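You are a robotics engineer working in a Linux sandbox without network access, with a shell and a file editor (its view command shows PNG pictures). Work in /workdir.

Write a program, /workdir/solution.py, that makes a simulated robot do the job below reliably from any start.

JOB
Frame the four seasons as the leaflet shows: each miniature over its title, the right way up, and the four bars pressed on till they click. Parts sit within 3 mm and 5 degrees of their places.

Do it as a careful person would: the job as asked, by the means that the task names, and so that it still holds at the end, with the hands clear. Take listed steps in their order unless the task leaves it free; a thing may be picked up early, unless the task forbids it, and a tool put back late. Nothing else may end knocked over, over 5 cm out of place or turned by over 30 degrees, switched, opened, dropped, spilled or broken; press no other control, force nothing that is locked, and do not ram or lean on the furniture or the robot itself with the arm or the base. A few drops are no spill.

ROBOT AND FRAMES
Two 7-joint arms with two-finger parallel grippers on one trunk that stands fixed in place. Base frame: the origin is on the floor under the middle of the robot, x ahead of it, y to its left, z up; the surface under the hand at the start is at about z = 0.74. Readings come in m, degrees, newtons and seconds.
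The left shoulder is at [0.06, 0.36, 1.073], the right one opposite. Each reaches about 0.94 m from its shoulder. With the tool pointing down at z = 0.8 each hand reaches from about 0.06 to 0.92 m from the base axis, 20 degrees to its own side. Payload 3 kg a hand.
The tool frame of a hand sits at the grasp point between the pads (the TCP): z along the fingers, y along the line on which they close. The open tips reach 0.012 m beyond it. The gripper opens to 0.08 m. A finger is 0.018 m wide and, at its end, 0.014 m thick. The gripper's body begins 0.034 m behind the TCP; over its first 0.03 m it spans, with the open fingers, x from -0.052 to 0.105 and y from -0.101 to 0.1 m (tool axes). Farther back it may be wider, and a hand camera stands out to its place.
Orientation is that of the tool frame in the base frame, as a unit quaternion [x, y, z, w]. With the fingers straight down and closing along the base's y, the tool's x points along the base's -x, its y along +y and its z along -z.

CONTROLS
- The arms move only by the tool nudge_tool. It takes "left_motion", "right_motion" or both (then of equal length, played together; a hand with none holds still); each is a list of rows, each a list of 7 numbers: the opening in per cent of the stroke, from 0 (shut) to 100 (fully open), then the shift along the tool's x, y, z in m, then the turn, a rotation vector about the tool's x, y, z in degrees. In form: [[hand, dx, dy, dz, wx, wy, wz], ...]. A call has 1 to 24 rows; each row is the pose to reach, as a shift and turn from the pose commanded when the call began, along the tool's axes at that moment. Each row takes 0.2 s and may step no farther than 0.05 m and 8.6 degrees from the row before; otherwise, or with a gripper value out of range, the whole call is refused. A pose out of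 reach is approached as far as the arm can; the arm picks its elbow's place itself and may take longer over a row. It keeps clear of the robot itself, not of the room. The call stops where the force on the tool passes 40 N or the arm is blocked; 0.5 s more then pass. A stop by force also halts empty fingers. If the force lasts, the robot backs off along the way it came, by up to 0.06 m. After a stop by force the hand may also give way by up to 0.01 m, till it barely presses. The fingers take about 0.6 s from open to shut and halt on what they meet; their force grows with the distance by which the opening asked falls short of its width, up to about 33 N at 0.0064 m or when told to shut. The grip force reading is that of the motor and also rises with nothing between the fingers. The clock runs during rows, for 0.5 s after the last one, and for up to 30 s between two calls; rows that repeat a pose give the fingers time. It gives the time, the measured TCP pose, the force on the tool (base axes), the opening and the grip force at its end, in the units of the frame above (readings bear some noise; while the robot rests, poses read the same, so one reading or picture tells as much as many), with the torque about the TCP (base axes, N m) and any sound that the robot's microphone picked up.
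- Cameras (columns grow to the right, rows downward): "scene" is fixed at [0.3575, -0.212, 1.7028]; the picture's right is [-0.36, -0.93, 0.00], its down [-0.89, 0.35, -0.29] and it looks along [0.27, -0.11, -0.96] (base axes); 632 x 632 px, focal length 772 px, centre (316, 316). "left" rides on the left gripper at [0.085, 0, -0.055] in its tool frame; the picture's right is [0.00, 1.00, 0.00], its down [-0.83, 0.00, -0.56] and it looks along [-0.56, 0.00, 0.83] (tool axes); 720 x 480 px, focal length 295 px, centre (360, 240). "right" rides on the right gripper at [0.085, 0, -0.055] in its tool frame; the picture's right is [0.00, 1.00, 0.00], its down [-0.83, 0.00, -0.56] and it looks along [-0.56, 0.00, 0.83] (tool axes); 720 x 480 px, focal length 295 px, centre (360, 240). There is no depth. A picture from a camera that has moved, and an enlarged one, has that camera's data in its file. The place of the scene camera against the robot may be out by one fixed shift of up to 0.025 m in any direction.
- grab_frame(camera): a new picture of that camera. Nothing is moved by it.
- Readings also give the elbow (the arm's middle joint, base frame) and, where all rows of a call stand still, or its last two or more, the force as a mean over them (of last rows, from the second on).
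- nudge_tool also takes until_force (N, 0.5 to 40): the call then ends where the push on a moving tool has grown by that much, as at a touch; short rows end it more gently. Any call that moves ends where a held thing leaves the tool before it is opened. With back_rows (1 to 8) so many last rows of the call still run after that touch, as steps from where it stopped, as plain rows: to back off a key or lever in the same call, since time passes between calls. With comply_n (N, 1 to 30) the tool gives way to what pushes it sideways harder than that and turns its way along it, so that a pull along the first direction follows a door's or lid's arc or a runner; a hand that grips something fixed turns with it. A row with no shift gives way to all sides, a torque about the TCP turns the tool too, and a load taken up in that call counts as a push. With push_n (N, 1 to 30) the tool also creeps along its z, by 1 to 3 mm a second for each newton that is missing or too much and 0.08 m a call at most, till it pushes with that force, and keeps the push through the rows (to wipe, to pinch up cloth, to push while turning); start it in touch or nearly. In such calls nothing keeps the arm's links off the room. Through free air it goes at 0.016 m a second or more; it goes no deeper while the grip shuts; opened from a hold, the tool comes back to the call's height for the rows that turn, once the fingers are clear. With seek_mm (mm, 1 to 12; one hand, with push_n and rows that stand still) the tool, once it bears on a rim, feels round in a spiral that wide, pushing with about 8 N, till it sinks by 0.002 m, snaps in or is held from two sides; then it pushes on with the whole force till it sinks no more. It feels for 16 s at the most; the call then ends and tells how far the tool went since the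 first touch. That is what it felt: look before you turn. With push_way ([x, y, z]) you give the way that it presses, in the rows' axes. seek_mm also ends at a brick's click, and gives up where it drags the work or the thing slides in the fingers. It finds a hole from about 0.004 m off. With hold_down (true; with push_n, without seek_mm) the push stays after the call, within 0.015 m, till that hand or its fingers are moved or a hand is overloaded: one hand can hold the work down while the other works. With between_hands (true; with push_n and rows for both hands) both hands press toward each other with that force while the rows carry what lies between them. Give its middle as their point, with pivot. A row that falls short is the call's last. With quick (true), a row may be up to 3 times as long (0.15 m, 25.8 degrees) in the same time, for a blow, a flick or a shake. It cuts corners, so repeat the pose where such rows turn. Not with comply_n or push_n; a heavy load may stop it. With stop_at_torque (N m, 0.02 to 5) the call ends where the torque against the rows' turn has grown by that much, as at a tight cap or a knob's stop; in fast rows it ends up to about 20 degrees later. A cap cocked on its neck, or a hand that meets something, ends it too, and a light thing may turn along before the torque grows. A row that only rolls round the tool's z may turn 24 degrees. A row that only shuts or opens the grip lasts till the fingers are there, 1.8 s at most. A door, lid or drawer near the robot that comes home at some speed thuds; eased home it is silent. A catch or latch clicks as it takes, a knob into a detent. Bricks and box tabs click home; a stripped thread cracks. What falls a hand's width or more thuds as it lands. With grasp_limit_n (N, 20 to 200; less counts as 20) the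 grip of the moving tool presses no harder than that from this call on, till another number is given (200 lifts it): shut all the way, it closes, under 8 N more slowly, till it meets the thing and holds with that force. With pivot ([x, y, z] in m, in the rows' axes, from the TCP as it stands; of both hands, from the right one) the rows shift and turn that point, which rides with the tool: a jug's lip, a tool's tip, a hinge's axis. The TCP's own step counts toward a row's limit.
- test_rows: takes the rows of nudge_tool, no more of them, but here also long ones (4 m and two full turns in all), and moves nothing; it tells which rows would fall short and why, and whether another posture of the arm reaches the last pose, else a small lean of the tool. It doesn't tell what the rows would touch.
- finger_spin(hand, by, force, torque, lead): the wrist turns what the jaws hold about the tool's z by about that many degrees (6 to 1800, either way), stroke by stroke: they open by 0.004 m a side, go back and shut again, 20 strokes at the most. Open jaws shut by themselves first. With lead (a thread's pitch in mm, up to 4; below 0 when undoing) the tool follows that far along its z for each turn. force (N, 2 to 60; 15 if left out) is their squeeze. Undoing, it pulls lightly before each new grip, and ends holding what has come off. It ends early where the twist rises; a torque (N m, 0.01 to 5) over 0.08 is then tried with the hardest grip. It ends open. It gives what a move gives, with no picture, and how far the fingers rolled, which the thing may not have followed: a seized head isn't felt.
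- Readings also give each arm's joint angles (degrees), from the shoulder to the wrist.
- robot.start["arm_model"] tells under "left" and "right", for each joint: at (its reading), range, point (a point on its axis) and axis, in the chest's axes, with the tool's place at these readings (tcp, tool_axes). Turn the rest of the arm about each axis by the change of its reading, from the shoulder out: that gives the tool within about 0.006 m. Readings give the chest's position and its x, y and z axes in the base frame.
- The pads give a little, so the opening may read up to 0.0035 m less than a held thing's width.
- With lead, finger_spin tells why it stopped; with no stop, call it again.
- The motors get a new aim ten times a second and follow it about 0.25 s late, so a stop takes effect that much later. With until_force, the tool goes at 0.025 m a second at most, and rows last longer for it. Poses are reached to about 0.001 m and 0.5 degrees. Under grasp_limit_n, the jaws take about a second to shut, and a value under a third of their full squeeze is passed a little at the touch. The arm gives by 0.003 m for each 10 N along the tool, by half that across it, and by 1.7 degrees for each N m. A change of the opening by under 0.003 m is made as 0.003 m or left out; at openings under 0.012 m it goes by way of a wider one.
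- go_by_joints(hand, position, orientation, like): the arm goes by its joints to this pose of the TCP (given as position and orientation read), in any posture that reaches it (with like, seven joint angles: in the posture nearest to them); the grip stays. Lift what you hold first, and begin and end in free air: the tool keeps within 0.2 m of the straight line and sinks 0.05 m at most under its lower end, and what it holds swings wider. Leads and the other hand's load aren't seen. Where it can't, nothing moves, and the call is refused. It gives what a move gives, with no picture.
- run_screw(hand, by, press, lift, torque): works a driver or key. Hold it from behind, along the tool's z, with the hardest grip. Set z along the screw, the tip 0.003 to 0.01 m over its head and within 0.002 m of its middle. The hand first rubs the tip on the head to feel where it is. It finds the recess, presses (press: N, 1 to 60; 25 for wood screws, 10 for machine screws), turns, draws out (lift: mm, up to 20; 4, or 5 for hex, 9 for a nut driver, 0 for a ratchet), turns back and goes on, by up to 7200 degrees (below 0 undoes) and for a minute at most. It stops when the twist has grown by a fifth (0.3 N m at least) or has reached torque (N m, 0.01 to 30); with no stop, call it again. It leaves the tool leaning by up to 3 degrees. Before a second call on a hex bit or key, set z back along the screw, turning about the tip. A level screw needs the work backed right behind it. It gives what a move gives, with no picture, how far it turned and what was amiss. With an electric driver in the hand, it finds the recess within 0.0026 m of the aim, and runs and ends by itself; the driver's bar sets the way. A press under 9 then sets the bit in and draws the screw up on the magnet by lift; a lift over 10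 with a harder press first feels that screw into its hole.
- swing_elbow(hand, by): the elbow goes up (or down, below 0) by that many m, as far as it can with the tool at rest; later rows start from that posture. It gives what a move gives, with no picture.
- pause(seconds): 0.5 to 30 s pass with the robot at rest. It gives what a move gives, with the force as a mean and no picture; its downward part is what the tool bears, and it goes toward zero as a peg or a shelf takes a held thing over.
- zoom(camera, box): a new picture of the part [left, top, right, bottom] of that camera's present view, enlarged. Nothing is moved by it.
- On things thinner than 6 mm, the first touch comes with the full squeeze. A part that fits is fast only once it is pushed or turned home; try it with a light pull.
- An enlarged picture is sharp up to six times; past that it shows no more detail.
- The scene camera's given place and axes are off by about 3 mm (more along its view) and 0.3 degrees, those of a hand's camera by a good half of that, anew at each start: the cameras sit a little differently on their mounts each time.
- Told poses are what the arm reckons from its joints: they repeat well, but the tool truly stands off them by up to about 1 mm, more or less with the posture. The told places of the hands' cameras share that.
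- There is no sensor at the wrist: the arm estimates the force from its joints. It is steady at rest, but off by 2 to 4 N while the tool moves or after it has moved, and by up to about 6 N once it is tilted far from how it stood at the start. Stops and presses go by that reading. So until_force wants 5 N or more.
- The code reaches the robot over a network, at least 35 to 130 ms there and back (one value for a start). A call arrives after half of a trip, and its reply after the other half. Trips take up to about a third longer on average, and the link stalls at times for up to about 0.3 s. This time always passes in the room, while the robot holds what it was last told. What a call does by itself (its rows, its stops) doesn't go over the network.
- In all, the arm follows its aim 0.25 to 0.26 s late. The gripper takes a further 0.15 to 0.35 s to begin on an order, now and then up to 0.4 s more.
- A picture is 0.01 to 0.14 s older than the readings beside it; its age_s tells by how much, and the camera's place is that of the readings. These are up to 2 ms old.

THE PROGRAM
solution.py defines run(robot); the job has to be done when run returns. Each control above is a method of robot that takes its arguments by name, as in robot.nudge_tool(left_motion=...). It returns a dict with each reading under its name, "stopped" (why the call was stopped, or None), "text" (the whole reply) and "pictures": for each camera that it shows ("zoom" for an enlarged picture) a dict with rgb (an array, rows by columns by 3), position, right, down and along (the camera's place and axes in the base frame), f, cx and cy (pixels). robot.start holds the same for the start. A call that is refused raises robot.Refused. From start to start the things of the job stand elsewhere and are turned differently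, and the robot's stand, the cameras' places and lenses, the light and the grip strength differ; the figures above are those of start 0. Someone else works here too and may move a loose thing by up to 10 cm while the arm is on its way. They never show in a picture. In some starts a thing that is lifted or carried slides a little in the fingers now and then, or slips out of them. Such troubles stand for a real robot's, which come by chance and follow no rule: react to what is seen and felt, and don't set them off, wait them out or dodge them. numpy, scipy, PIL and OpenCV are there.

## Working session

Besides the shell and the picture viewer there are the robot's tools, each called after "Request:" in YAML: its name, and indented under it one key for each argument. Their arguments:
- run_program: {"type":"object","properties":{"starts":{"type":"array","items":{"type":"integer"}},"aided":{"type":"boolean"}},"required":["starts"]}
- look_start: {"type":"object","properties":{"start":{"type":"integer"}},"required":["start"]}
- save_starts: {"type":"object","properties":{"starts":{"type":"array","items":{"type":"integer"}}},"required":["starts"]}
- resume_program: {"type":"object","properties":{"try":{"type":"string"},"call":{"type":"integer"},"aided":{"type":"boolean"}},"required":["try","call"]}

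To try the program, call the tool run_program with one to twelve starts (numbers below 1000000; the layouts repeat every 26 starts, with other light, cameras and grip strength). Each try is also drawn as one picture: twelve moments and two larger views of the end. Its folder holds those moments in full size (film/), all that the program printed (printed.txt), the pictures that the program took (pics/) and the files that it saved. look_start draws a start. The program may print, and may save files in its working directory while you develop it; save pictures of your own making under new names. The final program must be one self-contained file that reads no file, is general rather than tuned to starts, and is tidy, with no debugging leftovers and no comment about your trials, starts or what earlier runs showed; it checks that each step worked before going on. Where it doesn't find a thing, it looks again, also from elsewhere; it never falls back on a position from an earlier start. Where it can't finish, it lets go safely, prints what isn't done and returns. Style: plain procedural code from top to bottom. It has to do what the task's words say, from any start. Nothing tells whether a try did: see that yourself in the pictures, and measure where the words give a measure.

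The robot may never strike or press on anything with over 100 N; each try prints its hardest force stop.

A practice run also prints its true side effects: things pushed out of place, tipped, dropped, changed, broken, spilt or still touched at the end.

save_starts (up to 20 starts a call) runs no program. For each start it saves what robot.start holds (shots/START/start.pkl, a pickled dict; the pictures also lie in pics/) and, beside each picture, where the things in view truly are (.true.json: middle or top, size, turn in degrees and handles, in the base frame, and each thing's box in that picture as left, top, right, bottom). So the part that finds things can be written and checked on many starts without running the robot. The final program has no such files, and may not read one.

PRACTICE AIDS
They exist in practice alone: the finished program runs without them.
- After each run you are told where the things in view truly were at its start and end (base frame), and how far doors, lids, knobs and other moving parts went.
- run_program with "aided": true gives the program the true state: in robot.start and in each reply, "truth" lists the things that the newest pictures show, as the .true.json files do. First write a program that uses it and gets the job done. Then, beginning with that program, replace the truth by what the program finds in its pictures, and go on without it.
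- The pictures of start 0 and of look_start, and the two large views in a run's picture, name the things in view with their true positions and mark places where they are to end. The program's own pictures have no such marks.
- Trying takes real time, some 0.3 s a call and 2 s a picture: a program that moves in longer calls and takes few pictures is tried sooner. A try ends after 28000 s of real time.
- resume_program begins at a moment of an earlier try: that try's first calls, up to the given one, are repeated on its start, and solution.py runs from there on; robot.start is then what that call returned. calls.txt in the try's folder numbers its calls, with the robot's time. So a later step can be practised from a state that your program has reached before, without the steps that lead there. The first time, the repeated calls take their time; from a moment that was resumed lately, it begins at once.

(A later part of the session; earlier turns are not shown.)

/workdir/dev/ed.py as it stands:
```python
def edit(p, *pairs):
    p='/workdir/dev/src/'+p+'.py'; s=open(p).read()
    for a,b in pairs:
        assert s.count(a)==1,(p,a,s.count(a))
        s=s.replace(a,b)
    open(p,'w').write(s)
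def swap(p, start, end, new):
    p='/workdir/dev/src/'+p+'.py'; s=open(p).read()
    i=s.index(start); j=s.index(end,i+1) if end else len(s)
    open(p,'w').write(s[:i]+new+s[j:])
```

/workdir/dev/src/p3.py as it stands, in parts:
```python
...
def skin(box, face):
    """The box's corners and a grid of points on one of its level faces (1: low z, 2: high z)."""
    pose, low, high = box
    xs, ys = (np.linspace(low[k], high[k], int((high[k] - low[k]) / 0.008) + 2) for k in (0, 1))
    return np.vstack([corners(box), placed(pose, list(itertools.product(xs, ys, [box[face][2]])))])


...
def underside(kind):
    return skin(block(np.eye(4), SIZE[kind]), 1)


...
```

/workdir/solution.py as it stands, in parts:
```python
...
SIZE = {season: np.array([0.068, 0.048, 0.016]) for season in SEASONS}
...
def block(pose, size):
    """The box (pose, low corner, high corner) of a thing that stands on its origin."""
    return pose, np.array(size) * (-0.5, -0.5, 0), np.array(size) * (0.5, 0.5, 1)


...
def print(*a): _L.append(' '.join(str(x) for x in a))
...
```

```bash
cd /workdir/dev; python - <<'E'
exec(open('ed.py').read())
edit('p3',('''    return skin(block(np.eye(4), SIZE[kind]), 1)
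''','''    points = skin(block(np.eye(4), SIZE[kind]), 1)
    return points[points[:, 2] == 0]
'''))
E
./build.sh; cd /workdir; python -c "
import solution as s
print(s.underside('summer').shape, s.underside('summer')[:,2].max(), s.underside('long bar').shape)"; diff <(cat dev/src_v031/p3.py dev/src_v031/p4.py) <(cat dev/src/p3.py dev/src/p4.py) | head -400
```

```text
1837 ../../solution.py
(84, 3) 0.0 (124, 3)
54a55,60
> @functools.cache
> def underside(kind):
>     points = skin(block(np.eye(4), SIZE[kind]), 1)
>     return points[points[:, 2] == 0]
> 
> 
72c78,79
<     return [seat for seat, (wanted, *_) in enumerate(SEATS) if seat not in world.filled and kind in (None, wanted)]
---
>     return [seat for seat, (wanted, *_) in enumerate(SEATS)
>             if seat not in world.filled and UPRIGHT.get(kind, kind) in (None, wanted)]
94c101
<             ((world.foot - x) * np.cos(lean) + height * np.sin(lean)).min()]
---
>             np.maximum((world.foot - x) * np.cos(lean) + height * np.sin(lean), world.side - y).min()]
204a212,218
> def shares(change, step):
>     """How much of a shift and turn is made by each row, easing in and out."""
>     count = max(np.linalg.norm(change[:3]) / step, np.linalg.norm(change[3:]) / 6.8)
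>     speeds = np.r_[0.5, np.ones(int(count)), 0.5]
>     return np.cumsum(speeds) / speeds.sum() if count > 0.005 else []
> 
> 
206,214c220,222
<     """Poses along straight legs between the stances, easing in and out of each leg."""
<     poses = []
<     for start, end in zip(stances, stances[1:]):
<         change = np.subtract(end, start)
<         count = max(np.linalg.norm(change[:3]) / step, np.linalg.norm(change[3:]) / 6.8)
<         if count > 0.005:
<             speeds = np.r_[0.5, np.ones(int(count)), 0.5]
<             poses += [hand_pose(start + change * share) for share in np.cumsum(speeds) / speeds.sum()]
<     return poses
---
>     """Poses along straight legs between the stances."""
>     return [hand_pose(start + (end - start) * share)
>             for start, end in zip(stances, stances[1:]) for share in shares(end - start, step)]
271c279
<         points = np.vstack([points, skin(block(world.grip, SIZE[world.held.kind]), 1)])
---
>         points = np.vstack([points, placed(world.grip, underside(world.held.kind))])
289,292c297,307
< def park_left_hand(robot):
<     start = pose_in(robot.start, "left")
<     poses = sweep([np.r_[start[:3, 3], 0, 0, 0], np.array(LEFT_REST)], 0.04)
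<     robot.nudge_tool(left_motion=rows_for(start, poses, STROKE))
---
> def move_left(world, goal, opening, step=0.03):
>     """Moves the left hand straight to the goal; gives its opening there."""
>     change = untwist(between(world.left, goal))
>     poses = [world.left @ twist(change * share) for share in shares(change, step)] + [goal] * 4
>     while poses:
>         rows, poses = poses[:24], poses[24:]
>         reply = world.robot.nudge_tool(left_motion=rows_for(world.left, rows, opening))
>         world.left = pose_in(reply, "left") if reply["stopped"] else rows[-1]
>         if reply["stopped"]:
>             raise Trouble(f"the left hand was stopped: {reply['stopped']}")
>     return reply["left_gripper_width"]
327c342
< def fit_part(world, view, part, guess, propped):
---
> def fit_part(world, view, part, guess, propped, reach=0.004):
333c348
<     return fit_bar(view, part.kind, guess, np.eye(4), PROPPED_BAR if propped else LYING_FLAT, boxes, 0.004)
---
>     return fit_bar(view, part.kind, guess, np.eye(4), PROPPED_BAR if propped else LYING_FLAT, boxes, reach)
355,356c370,372
<     """The cells of the plan that are seen and lie before the leaflet and the wall."""
<     return plan.seen & (plan.points[..., 0] < world.foot - margin) & (plan.points[..., 1] > world.wall + margin)
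---
>     """The cells of the plan that are seen and lie clear of the leaflet and the wall."""
>     x, y = plan.points[..., 0], plan.points[..., 1]
>     return plan.seen & (np.maximum(world.foot - x, world.side - y) > margin) & (y > world.wall + margin)
361c377,385
<     return len(free_seats(world, kind)) - sum(part.kind == kind for part in world.loose)
---
>     seats = free_seats(world, kind)
>     return len(seats) and len(seats) - sum(free_seats(world, part.kind) == seats for part in world.loose)
> 
> 
> def check_bars(world, view):
>     """Strikes off bars that no longer show in their seats."""
>     for seat in list(world.filled):
>         if SEATS[seat][0] not in SEASONS and lacks_stripe(view, SEATS[seat][0], seat_pose(world, seat)):
>             del world.filled[seat]
417,418c441
<                 underside = placed(guess, np.linspace(-0.5, 0.5, 30)[:, None] * (length, 0, 0))
<                 sure = quality > 0.6 and gap_to(block(world.board, BOARD), underside).min() > 0.008
---
>                 sure = quality > 0.6 and gap_to(block(world.board, BOARD), placed(guess, underside(kind))).min() > 0
422a446,463
> def sight_fallen_bars(world, view):
>     """A brown strip that may be a missing bar on its side, as if this lay flat on the table."""
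>     patterns = {kind: strip_pattern(kind, 0.002) for kind in UPRIGHT if missing(world, kind)}
>     if not patterns:
>         return
>     plan = plan_view(view, view.camera, AREA, world.table + SIZE["fallen long bar"][2], 0.002)
>     brown = within_limits(world, plan)
>     brightness, warmth, greenness = (plan.tones[brown] - np.median(plan.tones[brown], axis=0)).T
>     known = hidden(view.camera[:3, 3], plan.points[brown], seated_boxes(world) + loose_boxes(world), 0.001)
>     brown[brown] = (brightness < 0) & (warmth > 0.2) & (greenness < 0.04) & ~known
>     plan.tones = np.float32(brown)
>     kind, (score, middle, yaw) = max(best_matches(plan, patterns, 2, brown).items(), key=lambda match: match[1][0])
>     if score > 0.5:
>         guess = lying(*middle[:2], world.table, yaw)
>         pose, quality = fit_bar(view, kind, guess, np.eye(4), LYING_FLAT, [], 0.004)
>         yield Record(kind=kind, pose=pose if quality > 0.6 else guess, sure=False, propped=False)
> 
> 
465c506
<         heights = corners(block(pose, SIZE[part.kind]))[::2, 2] - world.table
---
>         heights = placed(pose, underside(part.kind))[:, 2] - world.table
484a526
>     check_bars(world, view)
486,487c528,529
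<     world.wall, world.foot, world.front, bare = find_limits(plan, world.board)
<     for sight in (sight_bars, check_windows, sight_miniatures):
---
>     world.wall, world.side, world.foot, world.front, bare = find_limits(plan, world.board)
>     for sight in (sight_bars, sight_fallen_bars, sight_fallen_bars, check_windows, sight_miniatures):
578,579c620,623
<         gap = min(hand_room(world, pose @ grasp.pose, grasp.opening, others + board_boxes(world)),
<                   hand_room(world, seat_pose(world, seat) @ grasp.pose, grasp.span + 0.006, others + neighbours))
---
>         gap = hand_room(world, pose @ grasp.pose, grasp.opening, others + board_boxes(world))
>         if gap > 0.002 and part.kind not in UPRIGHT:
>             hand = seat_pose(world, seat) @ grasp.pose
>             gap = min(gap, hand_room(world, hand, grasp.span + 0.006, others + neighbours))
585a630,638
> def leeway(world, part, pose):
>     """How far the part, at this pose, would lie from other things and from the leaflet and the wall."""
>     points = placed(pose, underside(part.kind))
>     x, y, _ = points.T
>     boxes = loose_boxes(world, part) + [block(world.board, BOARD)]
>     return min(y.min() - world.wall, np.maximum(world.foot - x, world.side - y).min(), x.min() - world.front + 0.03,
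>                clutter_gap(world, points), *(gap_to(box, points).min() for box in boxes))
> 
> 
589,590d641
<     boxes = loose_boxes(world, part) + [block(world.board, BOARD)]
<     outline = skin(block(np.eye(4), SIZE[part.kind]), 1)
594,599c645,646
<         points = placed(pose, outline)
<         low, high = points.min(0), points.max(0)
<         inside = low[0] > world.front and high[0] < world.foot - 0.03 and low[1] > world.wall + 0.03
<         if inside and all(gap_to(box, points).min() > 0.025 for box in boxes):
<             if clutter_gap(world, points) > 0.03 and bend(pose @ DOWN) > EASY_BEND:
<                 places.append((np.linalg.norm(pose[:2, 3] - part.pose[:2, 3]) + abs(spin) / 1500, pose))
---
>         if leeway(world, part, pose) > 0.027 and bend(pose @ DOWN) > EASY_BEND:
>             places.append((np.linalg.norm(pose[:2, 3] - part.pose[:2, 3]) + abs(spin) / 1500, pose))
635,646c682,684
< def next_move(world, seat):
<     """What to take, with which grip, and the free place that it goes to (None: into the seat)."""
<     kind = SEATS[seat][0]
<     for part in world.loose:
<         way = part.propped and detour(world, part, next_seat(world, part.kind))
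<         if way:
<             return part, *way
<     parts = sorted((part for part in world.loose if part.kind == kind),
<                    key=lambda part: np.linalg.norm(part.pose[:2, 3] - world.board[:2, 3]))
<     if not parts:
<         raise Trouble(f"no {kind} is in sight")
<     for part, _ in itertools.product(parts, range(1 if kind in SEASONS else 2)):
---
> def way_for(world, part, seat):
>     """A grip for the part and the free place that it has to go to first (or None); None if there is no way."""
>     for _ in range(0 if part.propped else 1 if part.kind in SEASONS else 2):
649,650c687,688
<             return part, grasp, None
<         if kind not in SEASONS:
---
>             return grasp, None
>         if part.kind not in SEASONS:
652,660c690,707
<     for part in parts:
<         way = detour(world, part, seat)
<         if way:
<             return part, *way
<     target = parts[0].pose
<     for gap, part in sorted(((gap_to(block(part.pose, SIZE[part.kind]), target[:3, 3]), part)
<                              for part in world.loose if part is not parts[0]), key=lambda pair: pair[0]):
<         way = gap < 0.10 and detour(world, part, next_seat(world, part.kind), away_from=target)
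<         if way:
---
>     return detour(world, part, seat)
> 
> 
> def next_move(world, seat):
>     """The part to deal with, the grip for it (None: it cannot be taken) and where it has to go first.
> 
>     Parts that have fallen come first, then the one for this seat, then those that are in its way.
>     """
>     def distance(part, pose):
>         return gap_to(block(part.pose, SIZE[part.kind]), pose[:3, 3])
> 
>     fallen = [part for part in world.loose if part.propped or part.kind in UPRIGHT]
>     due = sorted((part for part in world.loose if seat in free_seats(world, part.kind)),
>                  key=lambda part: np.linalg.norm(part.pose[:2, 3] - world.board[:2, 3]))
>     ways = []
>     for part in fallen + due:
>         way = way_for(world, part, next_seat(world, part.kind))
>         if way and (way[1] is None or part in fallen):
662c709,747
<     raise Trouble(f"there is no way to take hold of the {kind}")
---
>         ways += [(part, *way)] if way else []
>     if ways:
>         return ways[0]
>     if not due:
>         raise Trouble(f"no {SEATS[seat][0]} is in sight")
>     for part in sorted(world.loose, key=lambda part: distance(part, due[0].pose)):
>         if part is not due[0] and distance(part, due[0].pose) < 0.10:
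>             way = detour(world, part, next_seat(world, part.kind), away_from=due[0].pose)
>             if way:
>                 return part, *way
>     return due[0], None, None
> 
> 
> def best_drag(world, part):
>     """The shift that gains the part the most room, without bumping into anything on the way."""
>     def gain(slide):
>         gaps = [leeway(world, part, shift(*slide * share) @ part.pose) for share in np.linspace(0, 1, 9)]
>         if min(gaps) < min(gaps[0], 0.004) - 0.0005:
>             return -1.0
>         x, y = part.pose[:2, 3] + slide
>         return min(gaps[-1], 0.03) + 0.3 * (min(world.foot - x, 0.1) + min(y - world.wall, 0.1))
> 
>     slides = [length * np.array([np.cos(way), np.sin(way)])
>               for length in (0.02, 0.04, 0.07) for way in np.radians(range(0, 360, 15))]
>     return shift(*max(slides, key=gain))
> 
> 
> def dragging_hand(world, part, slide):
>     """The most upright pose of the shut hand that rests on the part and has room all along the slide."""
>     boxes, tips = loose_boxes(world, part) + board_boxes(world), corners(block(shift(z=TIP), (0.018, 0.028, 0)))
>     top = placed(part.pose, (0, 0, SIZE[part.kind][2]))
>     angles = itertools.product(yaw_of(part.pose) + np.arange(0, 360, 15), range(-56, 57, 8), range(-40, 41, 8))
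>     for yaw, pitch, roll in sorted(angles, key=lambda angles: np.hypot(*angles[1:])):
>         hand = hand_pose([0, 0, 0, yaw, pitch, roll])
>         points = placed(hand, tips)
>         hand[:3, 3] = top - points[points[:, 2] < points[:, 2].min() + 0.001].mean(0)
>         if all(hand_room(world, pose, 0, boxes) > 0.003 for pose in (hand, slide @ hand)):
>             return hand
>     raise Trouble(f"there is no way to get at the {part.kind}")
670c755
<     pose, quality = fit_part(world, view, part, part.pose, part.propped)
---
>     pose, quality = fit_part(world, view, part, part.pose, part.propped, 0.008)
676c761
<     if quality < 0.55 or np.linalg.norm((pose - part.pose)[:3, 3]) > 0.008:
---
>     if quality < 0.55 or np.linalg.norm((pose - part.pose)[:3, 3]) > 0.01:
708c793
< def pick(world, part, grasp):
---
> def take_hold(world, part, grasp):
720a806,809
> 
> 
> def pick(world, part, grasp):
>     take_hold(world, part, grasp)
724a814,828
> def drag(world, part):
>     """Draws a part that cannot be taken into the open, under the shut fingertips."""
>     slide = best_drag(world, part)
>     hand = dragging_hand(world, part, slide)
>     world.handled = part.kind
>     set_opening(world, 0)
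>     travel(world, hand @ shift(z=-APPROACH))
>     move(world, shift(z=0.008) @ hand)
>     if not touch(world, shift(z=-0.008) @ hand, 6):
>         raise Trouble(f"the fingers missed the {part.kind}")
>     move(world, slide @ shift(z=-0.0015) @ world.hand, 0.003)
>     move(world, shift(z=0.01) @ world.hand)
>     move(world, world.hand @ shift(z=-APPROACH))
> 
> 
742a847,894
> def put_down(world):
>     """Sets the held part down on the nearest free place."""
>     world.held.pose = world.hand @ world.grip
>     boxes = loose_boxes(world, world.held) + board_boxes(world)
>     for place in free_places(world, world.held):
>         if hand_room(world, hand_for(world, place), world.span + 0.012, boxes) > 0.001:
>             return set_aside(world, place)
>     raise Trouble(f"there is no free place for the {world.held.kind}")
> 
> 
> def take_back(world, part, middle, chuck):
>     """Lets the left hand roll the bar until its stripe is on top, and takes it with the right one."""
>     for roll, kind in ((90, UPRIGHT[part.kind]), (-90, UPRIGHT[part.kind]), (0, part.kind)):
>         move_left(world, chuck, 0)
>         move_left(world, chuck @ turn(z=roll), 0)
>         part.kind, part.pose, part.propped = kind, middle @ shift(z=-SIZE[kind][2] / 2), True
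>         with contextlib.suppress(Trouble):
>             return take_hold(world, part, upright_grasps(kind)[0])
>         set_opening(world, 0.04)
>         move(world, middle @ DOWN @ shift(z=-0.06))
>     raise Trouble(f"the {part.kind} could not be taken from the left hand")
> 
> 
> def roll_upright(world):
>     """Hands the held, fallen bar end first to the left hand, and gets it back upright."""
>     part, (length, width, height) = world.held, SIZE[world.held.kind]
>     if world.grip[0, 0] > 0:
>         world.grip = world.grip @ turn(z=180)
>     travel(world, hand_for(world, lying(*HANDOVER)))
>     measure_grip(world, exact=False)
>     middle = world.hand @ world.grip @ shift(z=height / 2)
>     chuck = middle @ shift(length / 2 - 0.008) @ turn(y=90) @ DOWN
>     try:
>         move_left(world, chuck @ shift(z=-0.06), 0.05)
>         move_left(world, chuck, 0.05, 0.008)
>         move_left(world, chuck, width + 0.004)
>         if abs(move_left(world, chuck, 0) - width) > 0.005:
>             raise Trouble(f"the left hand missed the {part.kind}")
>         let_go(world, 0.015)
>         take_back(world, part, middle, chuck)
>     finally:
>         move_left(world, world.left, 0.05)
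>         move_left(world, world.left @ shift(z=-0.06), 0.05)
>         move_left(world, chuck @ shift(z=-0.08), 0.05)
>         move_left(world, hand_pose(LEFT_REST), STROKE)
>     measure_grip(world, exact=False)
> 
> 
748d899
<             world.held.pose = world.hand @ world.grip
750,753c901
<             boxes = loose_boxes(world, world.held) + board_boxes(world)
<             for place in free_places(world, world.held):
<                 if hand_room(world, hand_for(world, place), world.span + 0.012, boxes) > 0.001:
<                     return set_aside(world, place)
---
>             return put_down(world)
778d925
<         print('  ERR', error * (1e3, 1e3, 1e3, 1, 1, 1))
786c933
<     """Brings the lined-up part down till it meets something; gives its height over the seat."""
---
>     """Brings the lined-up part down till it meets something; gives the widest gap left under it."""
795,796c942
<     print('  LOW', seat_error(world, seat, world.hand @ world.grip) * (1e3, 1e3, 1e3, 1, 1, 1))
<     return seat_error(world, seat, world.hand @ world.grip)[2]
---
>     return placed(between(seat_pose(world, seat), world.hand @ world.grip), underside(world.held.kind))[:, 2].max()
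806c952
<         if lower(world, seat, height) < (0.0025 if part.kind in SEASONS else 0.004):
---
>         if lower(world, seat, height) < (0.003 if part.kind in SEASONS else 0.006):
829d974
<             print('  PRESS', world.clicked, (world.hand - hand)[:3, 3] * 1e3)
833a979
>     world.clicked = False
841d986
<     print('SEATED', seat_error(world, seat, pose) * (1e3, 1e3, 1e3, 1, 1, 1))
861a1007,1008
>     if grasp is None:
>         return drag(world, part)
863c1010,1015
<     if place is None:
---
>     if place is not None:
>         set_aside(world, place)
>     elif part.kind in UPRIGHT:
>         roll_upright(world)
>         put_down(world)
>     else:
866,867d1017
<     else:
<         set_aside(world, place)
891c1041
<                    hand=pose_in(robot.start, "right"), width=STROKE, opening=STROKE,
---
>                    hand=pose_in(robot.start, "right"), left=pose_in(robot.start, "left"), width=STROKE, opening=STROKE,
894c1044
<                    table=TABLE_HEIGHT, wall=AREA[2], foot=AREA[1], front=AREA[0],
---
>                    table=TABLE_HEIGHT, wall=AREA[2], side=AREA[2], foot=AREA[1], front=AREA[0],
896c1046,1047
<     park_left_hand(robot)
---
>     with contextlib.suppress(Trouble):
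>         move_left(world, hand_pose(LEFT_REST), STROKE, 0.04)
```

Request:
run_program:
  starts: [26,27]

```text
start 26: the program ran to its end; ended at 656 s after 346 calls; force stops 0; side effects: none; picture: runs/037_start26/film.png
truly, at the start (base frame, m): frame backboard middle [0.601, -0.242, 0.752], turned -93.0 degrees; autumn miniature middle [0.44, -0.436, 0.748], turned 82.0 degrees; winter miniature middle [0.607, -0.427, 0.748], turned -68.0 degrees; spring miniature middle [0.698, -0.424, 0.748], turned -92.0 degrees; summer miniature middle [0.743, -0.513, 0.748], turned 24.0 degrees; long frame bar middle [0.761, -0.265, 0.752], turned -89.0 degrees; short frame bar middle [0.635, -0.079, 0.752], turned 95.0 degrees; long frame bar middle [0.8, -0.236, 0.752], turned -92.0 degrees; short frame bar middle [0.572, 0.001, 0.752], turned -99.0 degrees; rinsing grid middle [0.565, 0.062, 0.767], turned 90.0 degrees; yellow rinsing cup middle [0.565, 0.145, 0.762], turned 90.0 degrees; rinsing grid middle [0.653, 0.062, 0.767], turned 90.0 degrees; blue rinsing cup middle [0.653, 0.145, 0.762], turned 90.0 degrees; rinsing grid middle [0.741, 0.062, 0.767], turned 90.0 degrees; red rinsing cup middle [0.741, 0.145, 0.762], turned 90.0 degrees; brush washer base middle [0.625, 0.3, 0.758], turned -90.0 degrees
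truly, at the end (base frame, m): frame backboard middle [0.601, -0.241, 0.752], turned -93.0 degrees; autumn miniature middle [0.571, -0.197, 0.762], turned -93.0 degrees; winter miniature middle [0.566, -0.283, 0.762], turned -93.0 degrees; spring miniature middle [0.643, -0.201, 0.762], turned -93.0 degrees; summer miniature middle [0.638, -0.286, 0.762], turned -93.0 degrees; long frame bar middle [0.513, -0.237, 0.766], turned -93.0 degrees; short frame bar middle [0.596, -0.344, 0.766], turned 87.0 degrees; long frame bar middle [0.689, -0.246, 0.766], turned 87.0 degrees; short frame bar middle [0.606, -0.139, 0.766], turned -93.0 degrees; red ringed brush middle [0.62, 0.433, 0.761], turned -90.0 degrees; brush washer base middle [0.625, 0.3, 0.758], turned -90.0 degrees; yellow ringed brush middle [0.62, 0.464, 0.761], turned -90.0 degrees; yellow rinsing cup middle [0.565, 0.145, 0.762], turned 90.0 degrees; brush rest middle [0.62, 0.51, 0.751], turned -90.0 degrees
The four seasons are framed.
END filled [0, 1, 2, 3, 5, 4, 7, 6] elbow [0.105, 66.0, 12.0] cpu 76

start 27: the program ran to its end; ended at 596 s after 303 calls; force stops 0; side effects: none; picture: runs/037_start27/film.png
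truly, at the start (base frame, m): frame backboard middle [0.58, -0.24, 0.752], turned -96.0 degrees; autumn miniature middle [0.476, -0.516, 0.748], turned 118.0 degrees; winter miniature middle [0.615, -0.471, 0.748], turned -45.0 degrees; spring miniature middle [0.714, -0.449, 0.748], turned -85.0 degrees; summer miniature middle [0.767, -0.361, 0.748], turned 95.0 degrees; long frame bar middle [0.735, -0.176, 0.752], turned 94.0 degrees; short frame bar middle [0.579, -0.084, 0.752], turned -94.0 degrees; long frame bar middle [0.789, -0.16, 0.752], turned 97.0 degrees; short frame bar middle [0.611, -0.001, 0.752], turned -89.0 degrees; rinsing grid middle [0.565, 0.062, 0.767], turned 90.0 degrees; yellow rinsing cup middle [0.565, 0.145, 0.762], turned 90.0 degrees; rinsing grid middle [0.653, 0.062, 0.767], turned 90.0 degrees; blue rinsing cup middle [0.653, 0.145, 0.762], turned 90.0 degrees; rinsing grid middle [0.741, 0.062, 0.767], turned 90.0 degrees; red rinsing cup middle [0.741, 0.145, 0.762], turned 90.0 degrees; brush washer base middle [0.625, 0.3, 0.758], turned -90.0 degrees
truly, at the end (base frame, m): frame backboard middle [0.58, -0.24, 0.752], turned -96.0 degrees; autumn miniature middle [0.552, -0.194, 0.762], turned -96.0 degrees; winter miniature middle [0.544, -0.28, 0.762], turned -96.0 degrees; spring miniature middle [0.624, -0.202, 0.762], turned -96.0 degrees; summer miniature middle [0.615, -0.287, 0.762], turned -96.0 degrees; long frame bar middle [0.493, -0.231, 0.766], turned 84.0 degrees; short frame bar middle [0.57, -0.343, 0.766], turned -96.0 degrees; long frame bar middle [0.668, -0.249, 0.766], turned -96.0 degrees; short frame bar middle [0.591, -0.138, 0.766], turned -96.0 degrees; red ringed brush middle [0.62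, 0.433, 0.761], turned -90.0 degrees; yellow ringed brush middle [0.62, 0.464, 0.761], turned -90.0 degrees; brush washer base middle [0.625, 0.3, 0.758], turned -90.0 degrees; yellow rinsing cup middle [0.565, 0.145, 0.762], turned 90.0 degrees; brush rest middle [0.62, 0.51, 0.751], turned -90.0 degrees
Looking again: the winter is no longer where it was.
The four seasons are framed.
END filled [0, 1, 2, 3, 5, 4, 7, 6] elbow [0.08, 52.1, 7.0] cpu 73
```

```bash
cd /workdir; ls runs/037_start26 | grep -v '^v[0-9]'; cp -r dev/src dev/src_v037
```

```text
P.pkl
S.pkl
calls.txt
faces.pkl
film
film.png
log.txt
pics
printed.txt
solution.py
```

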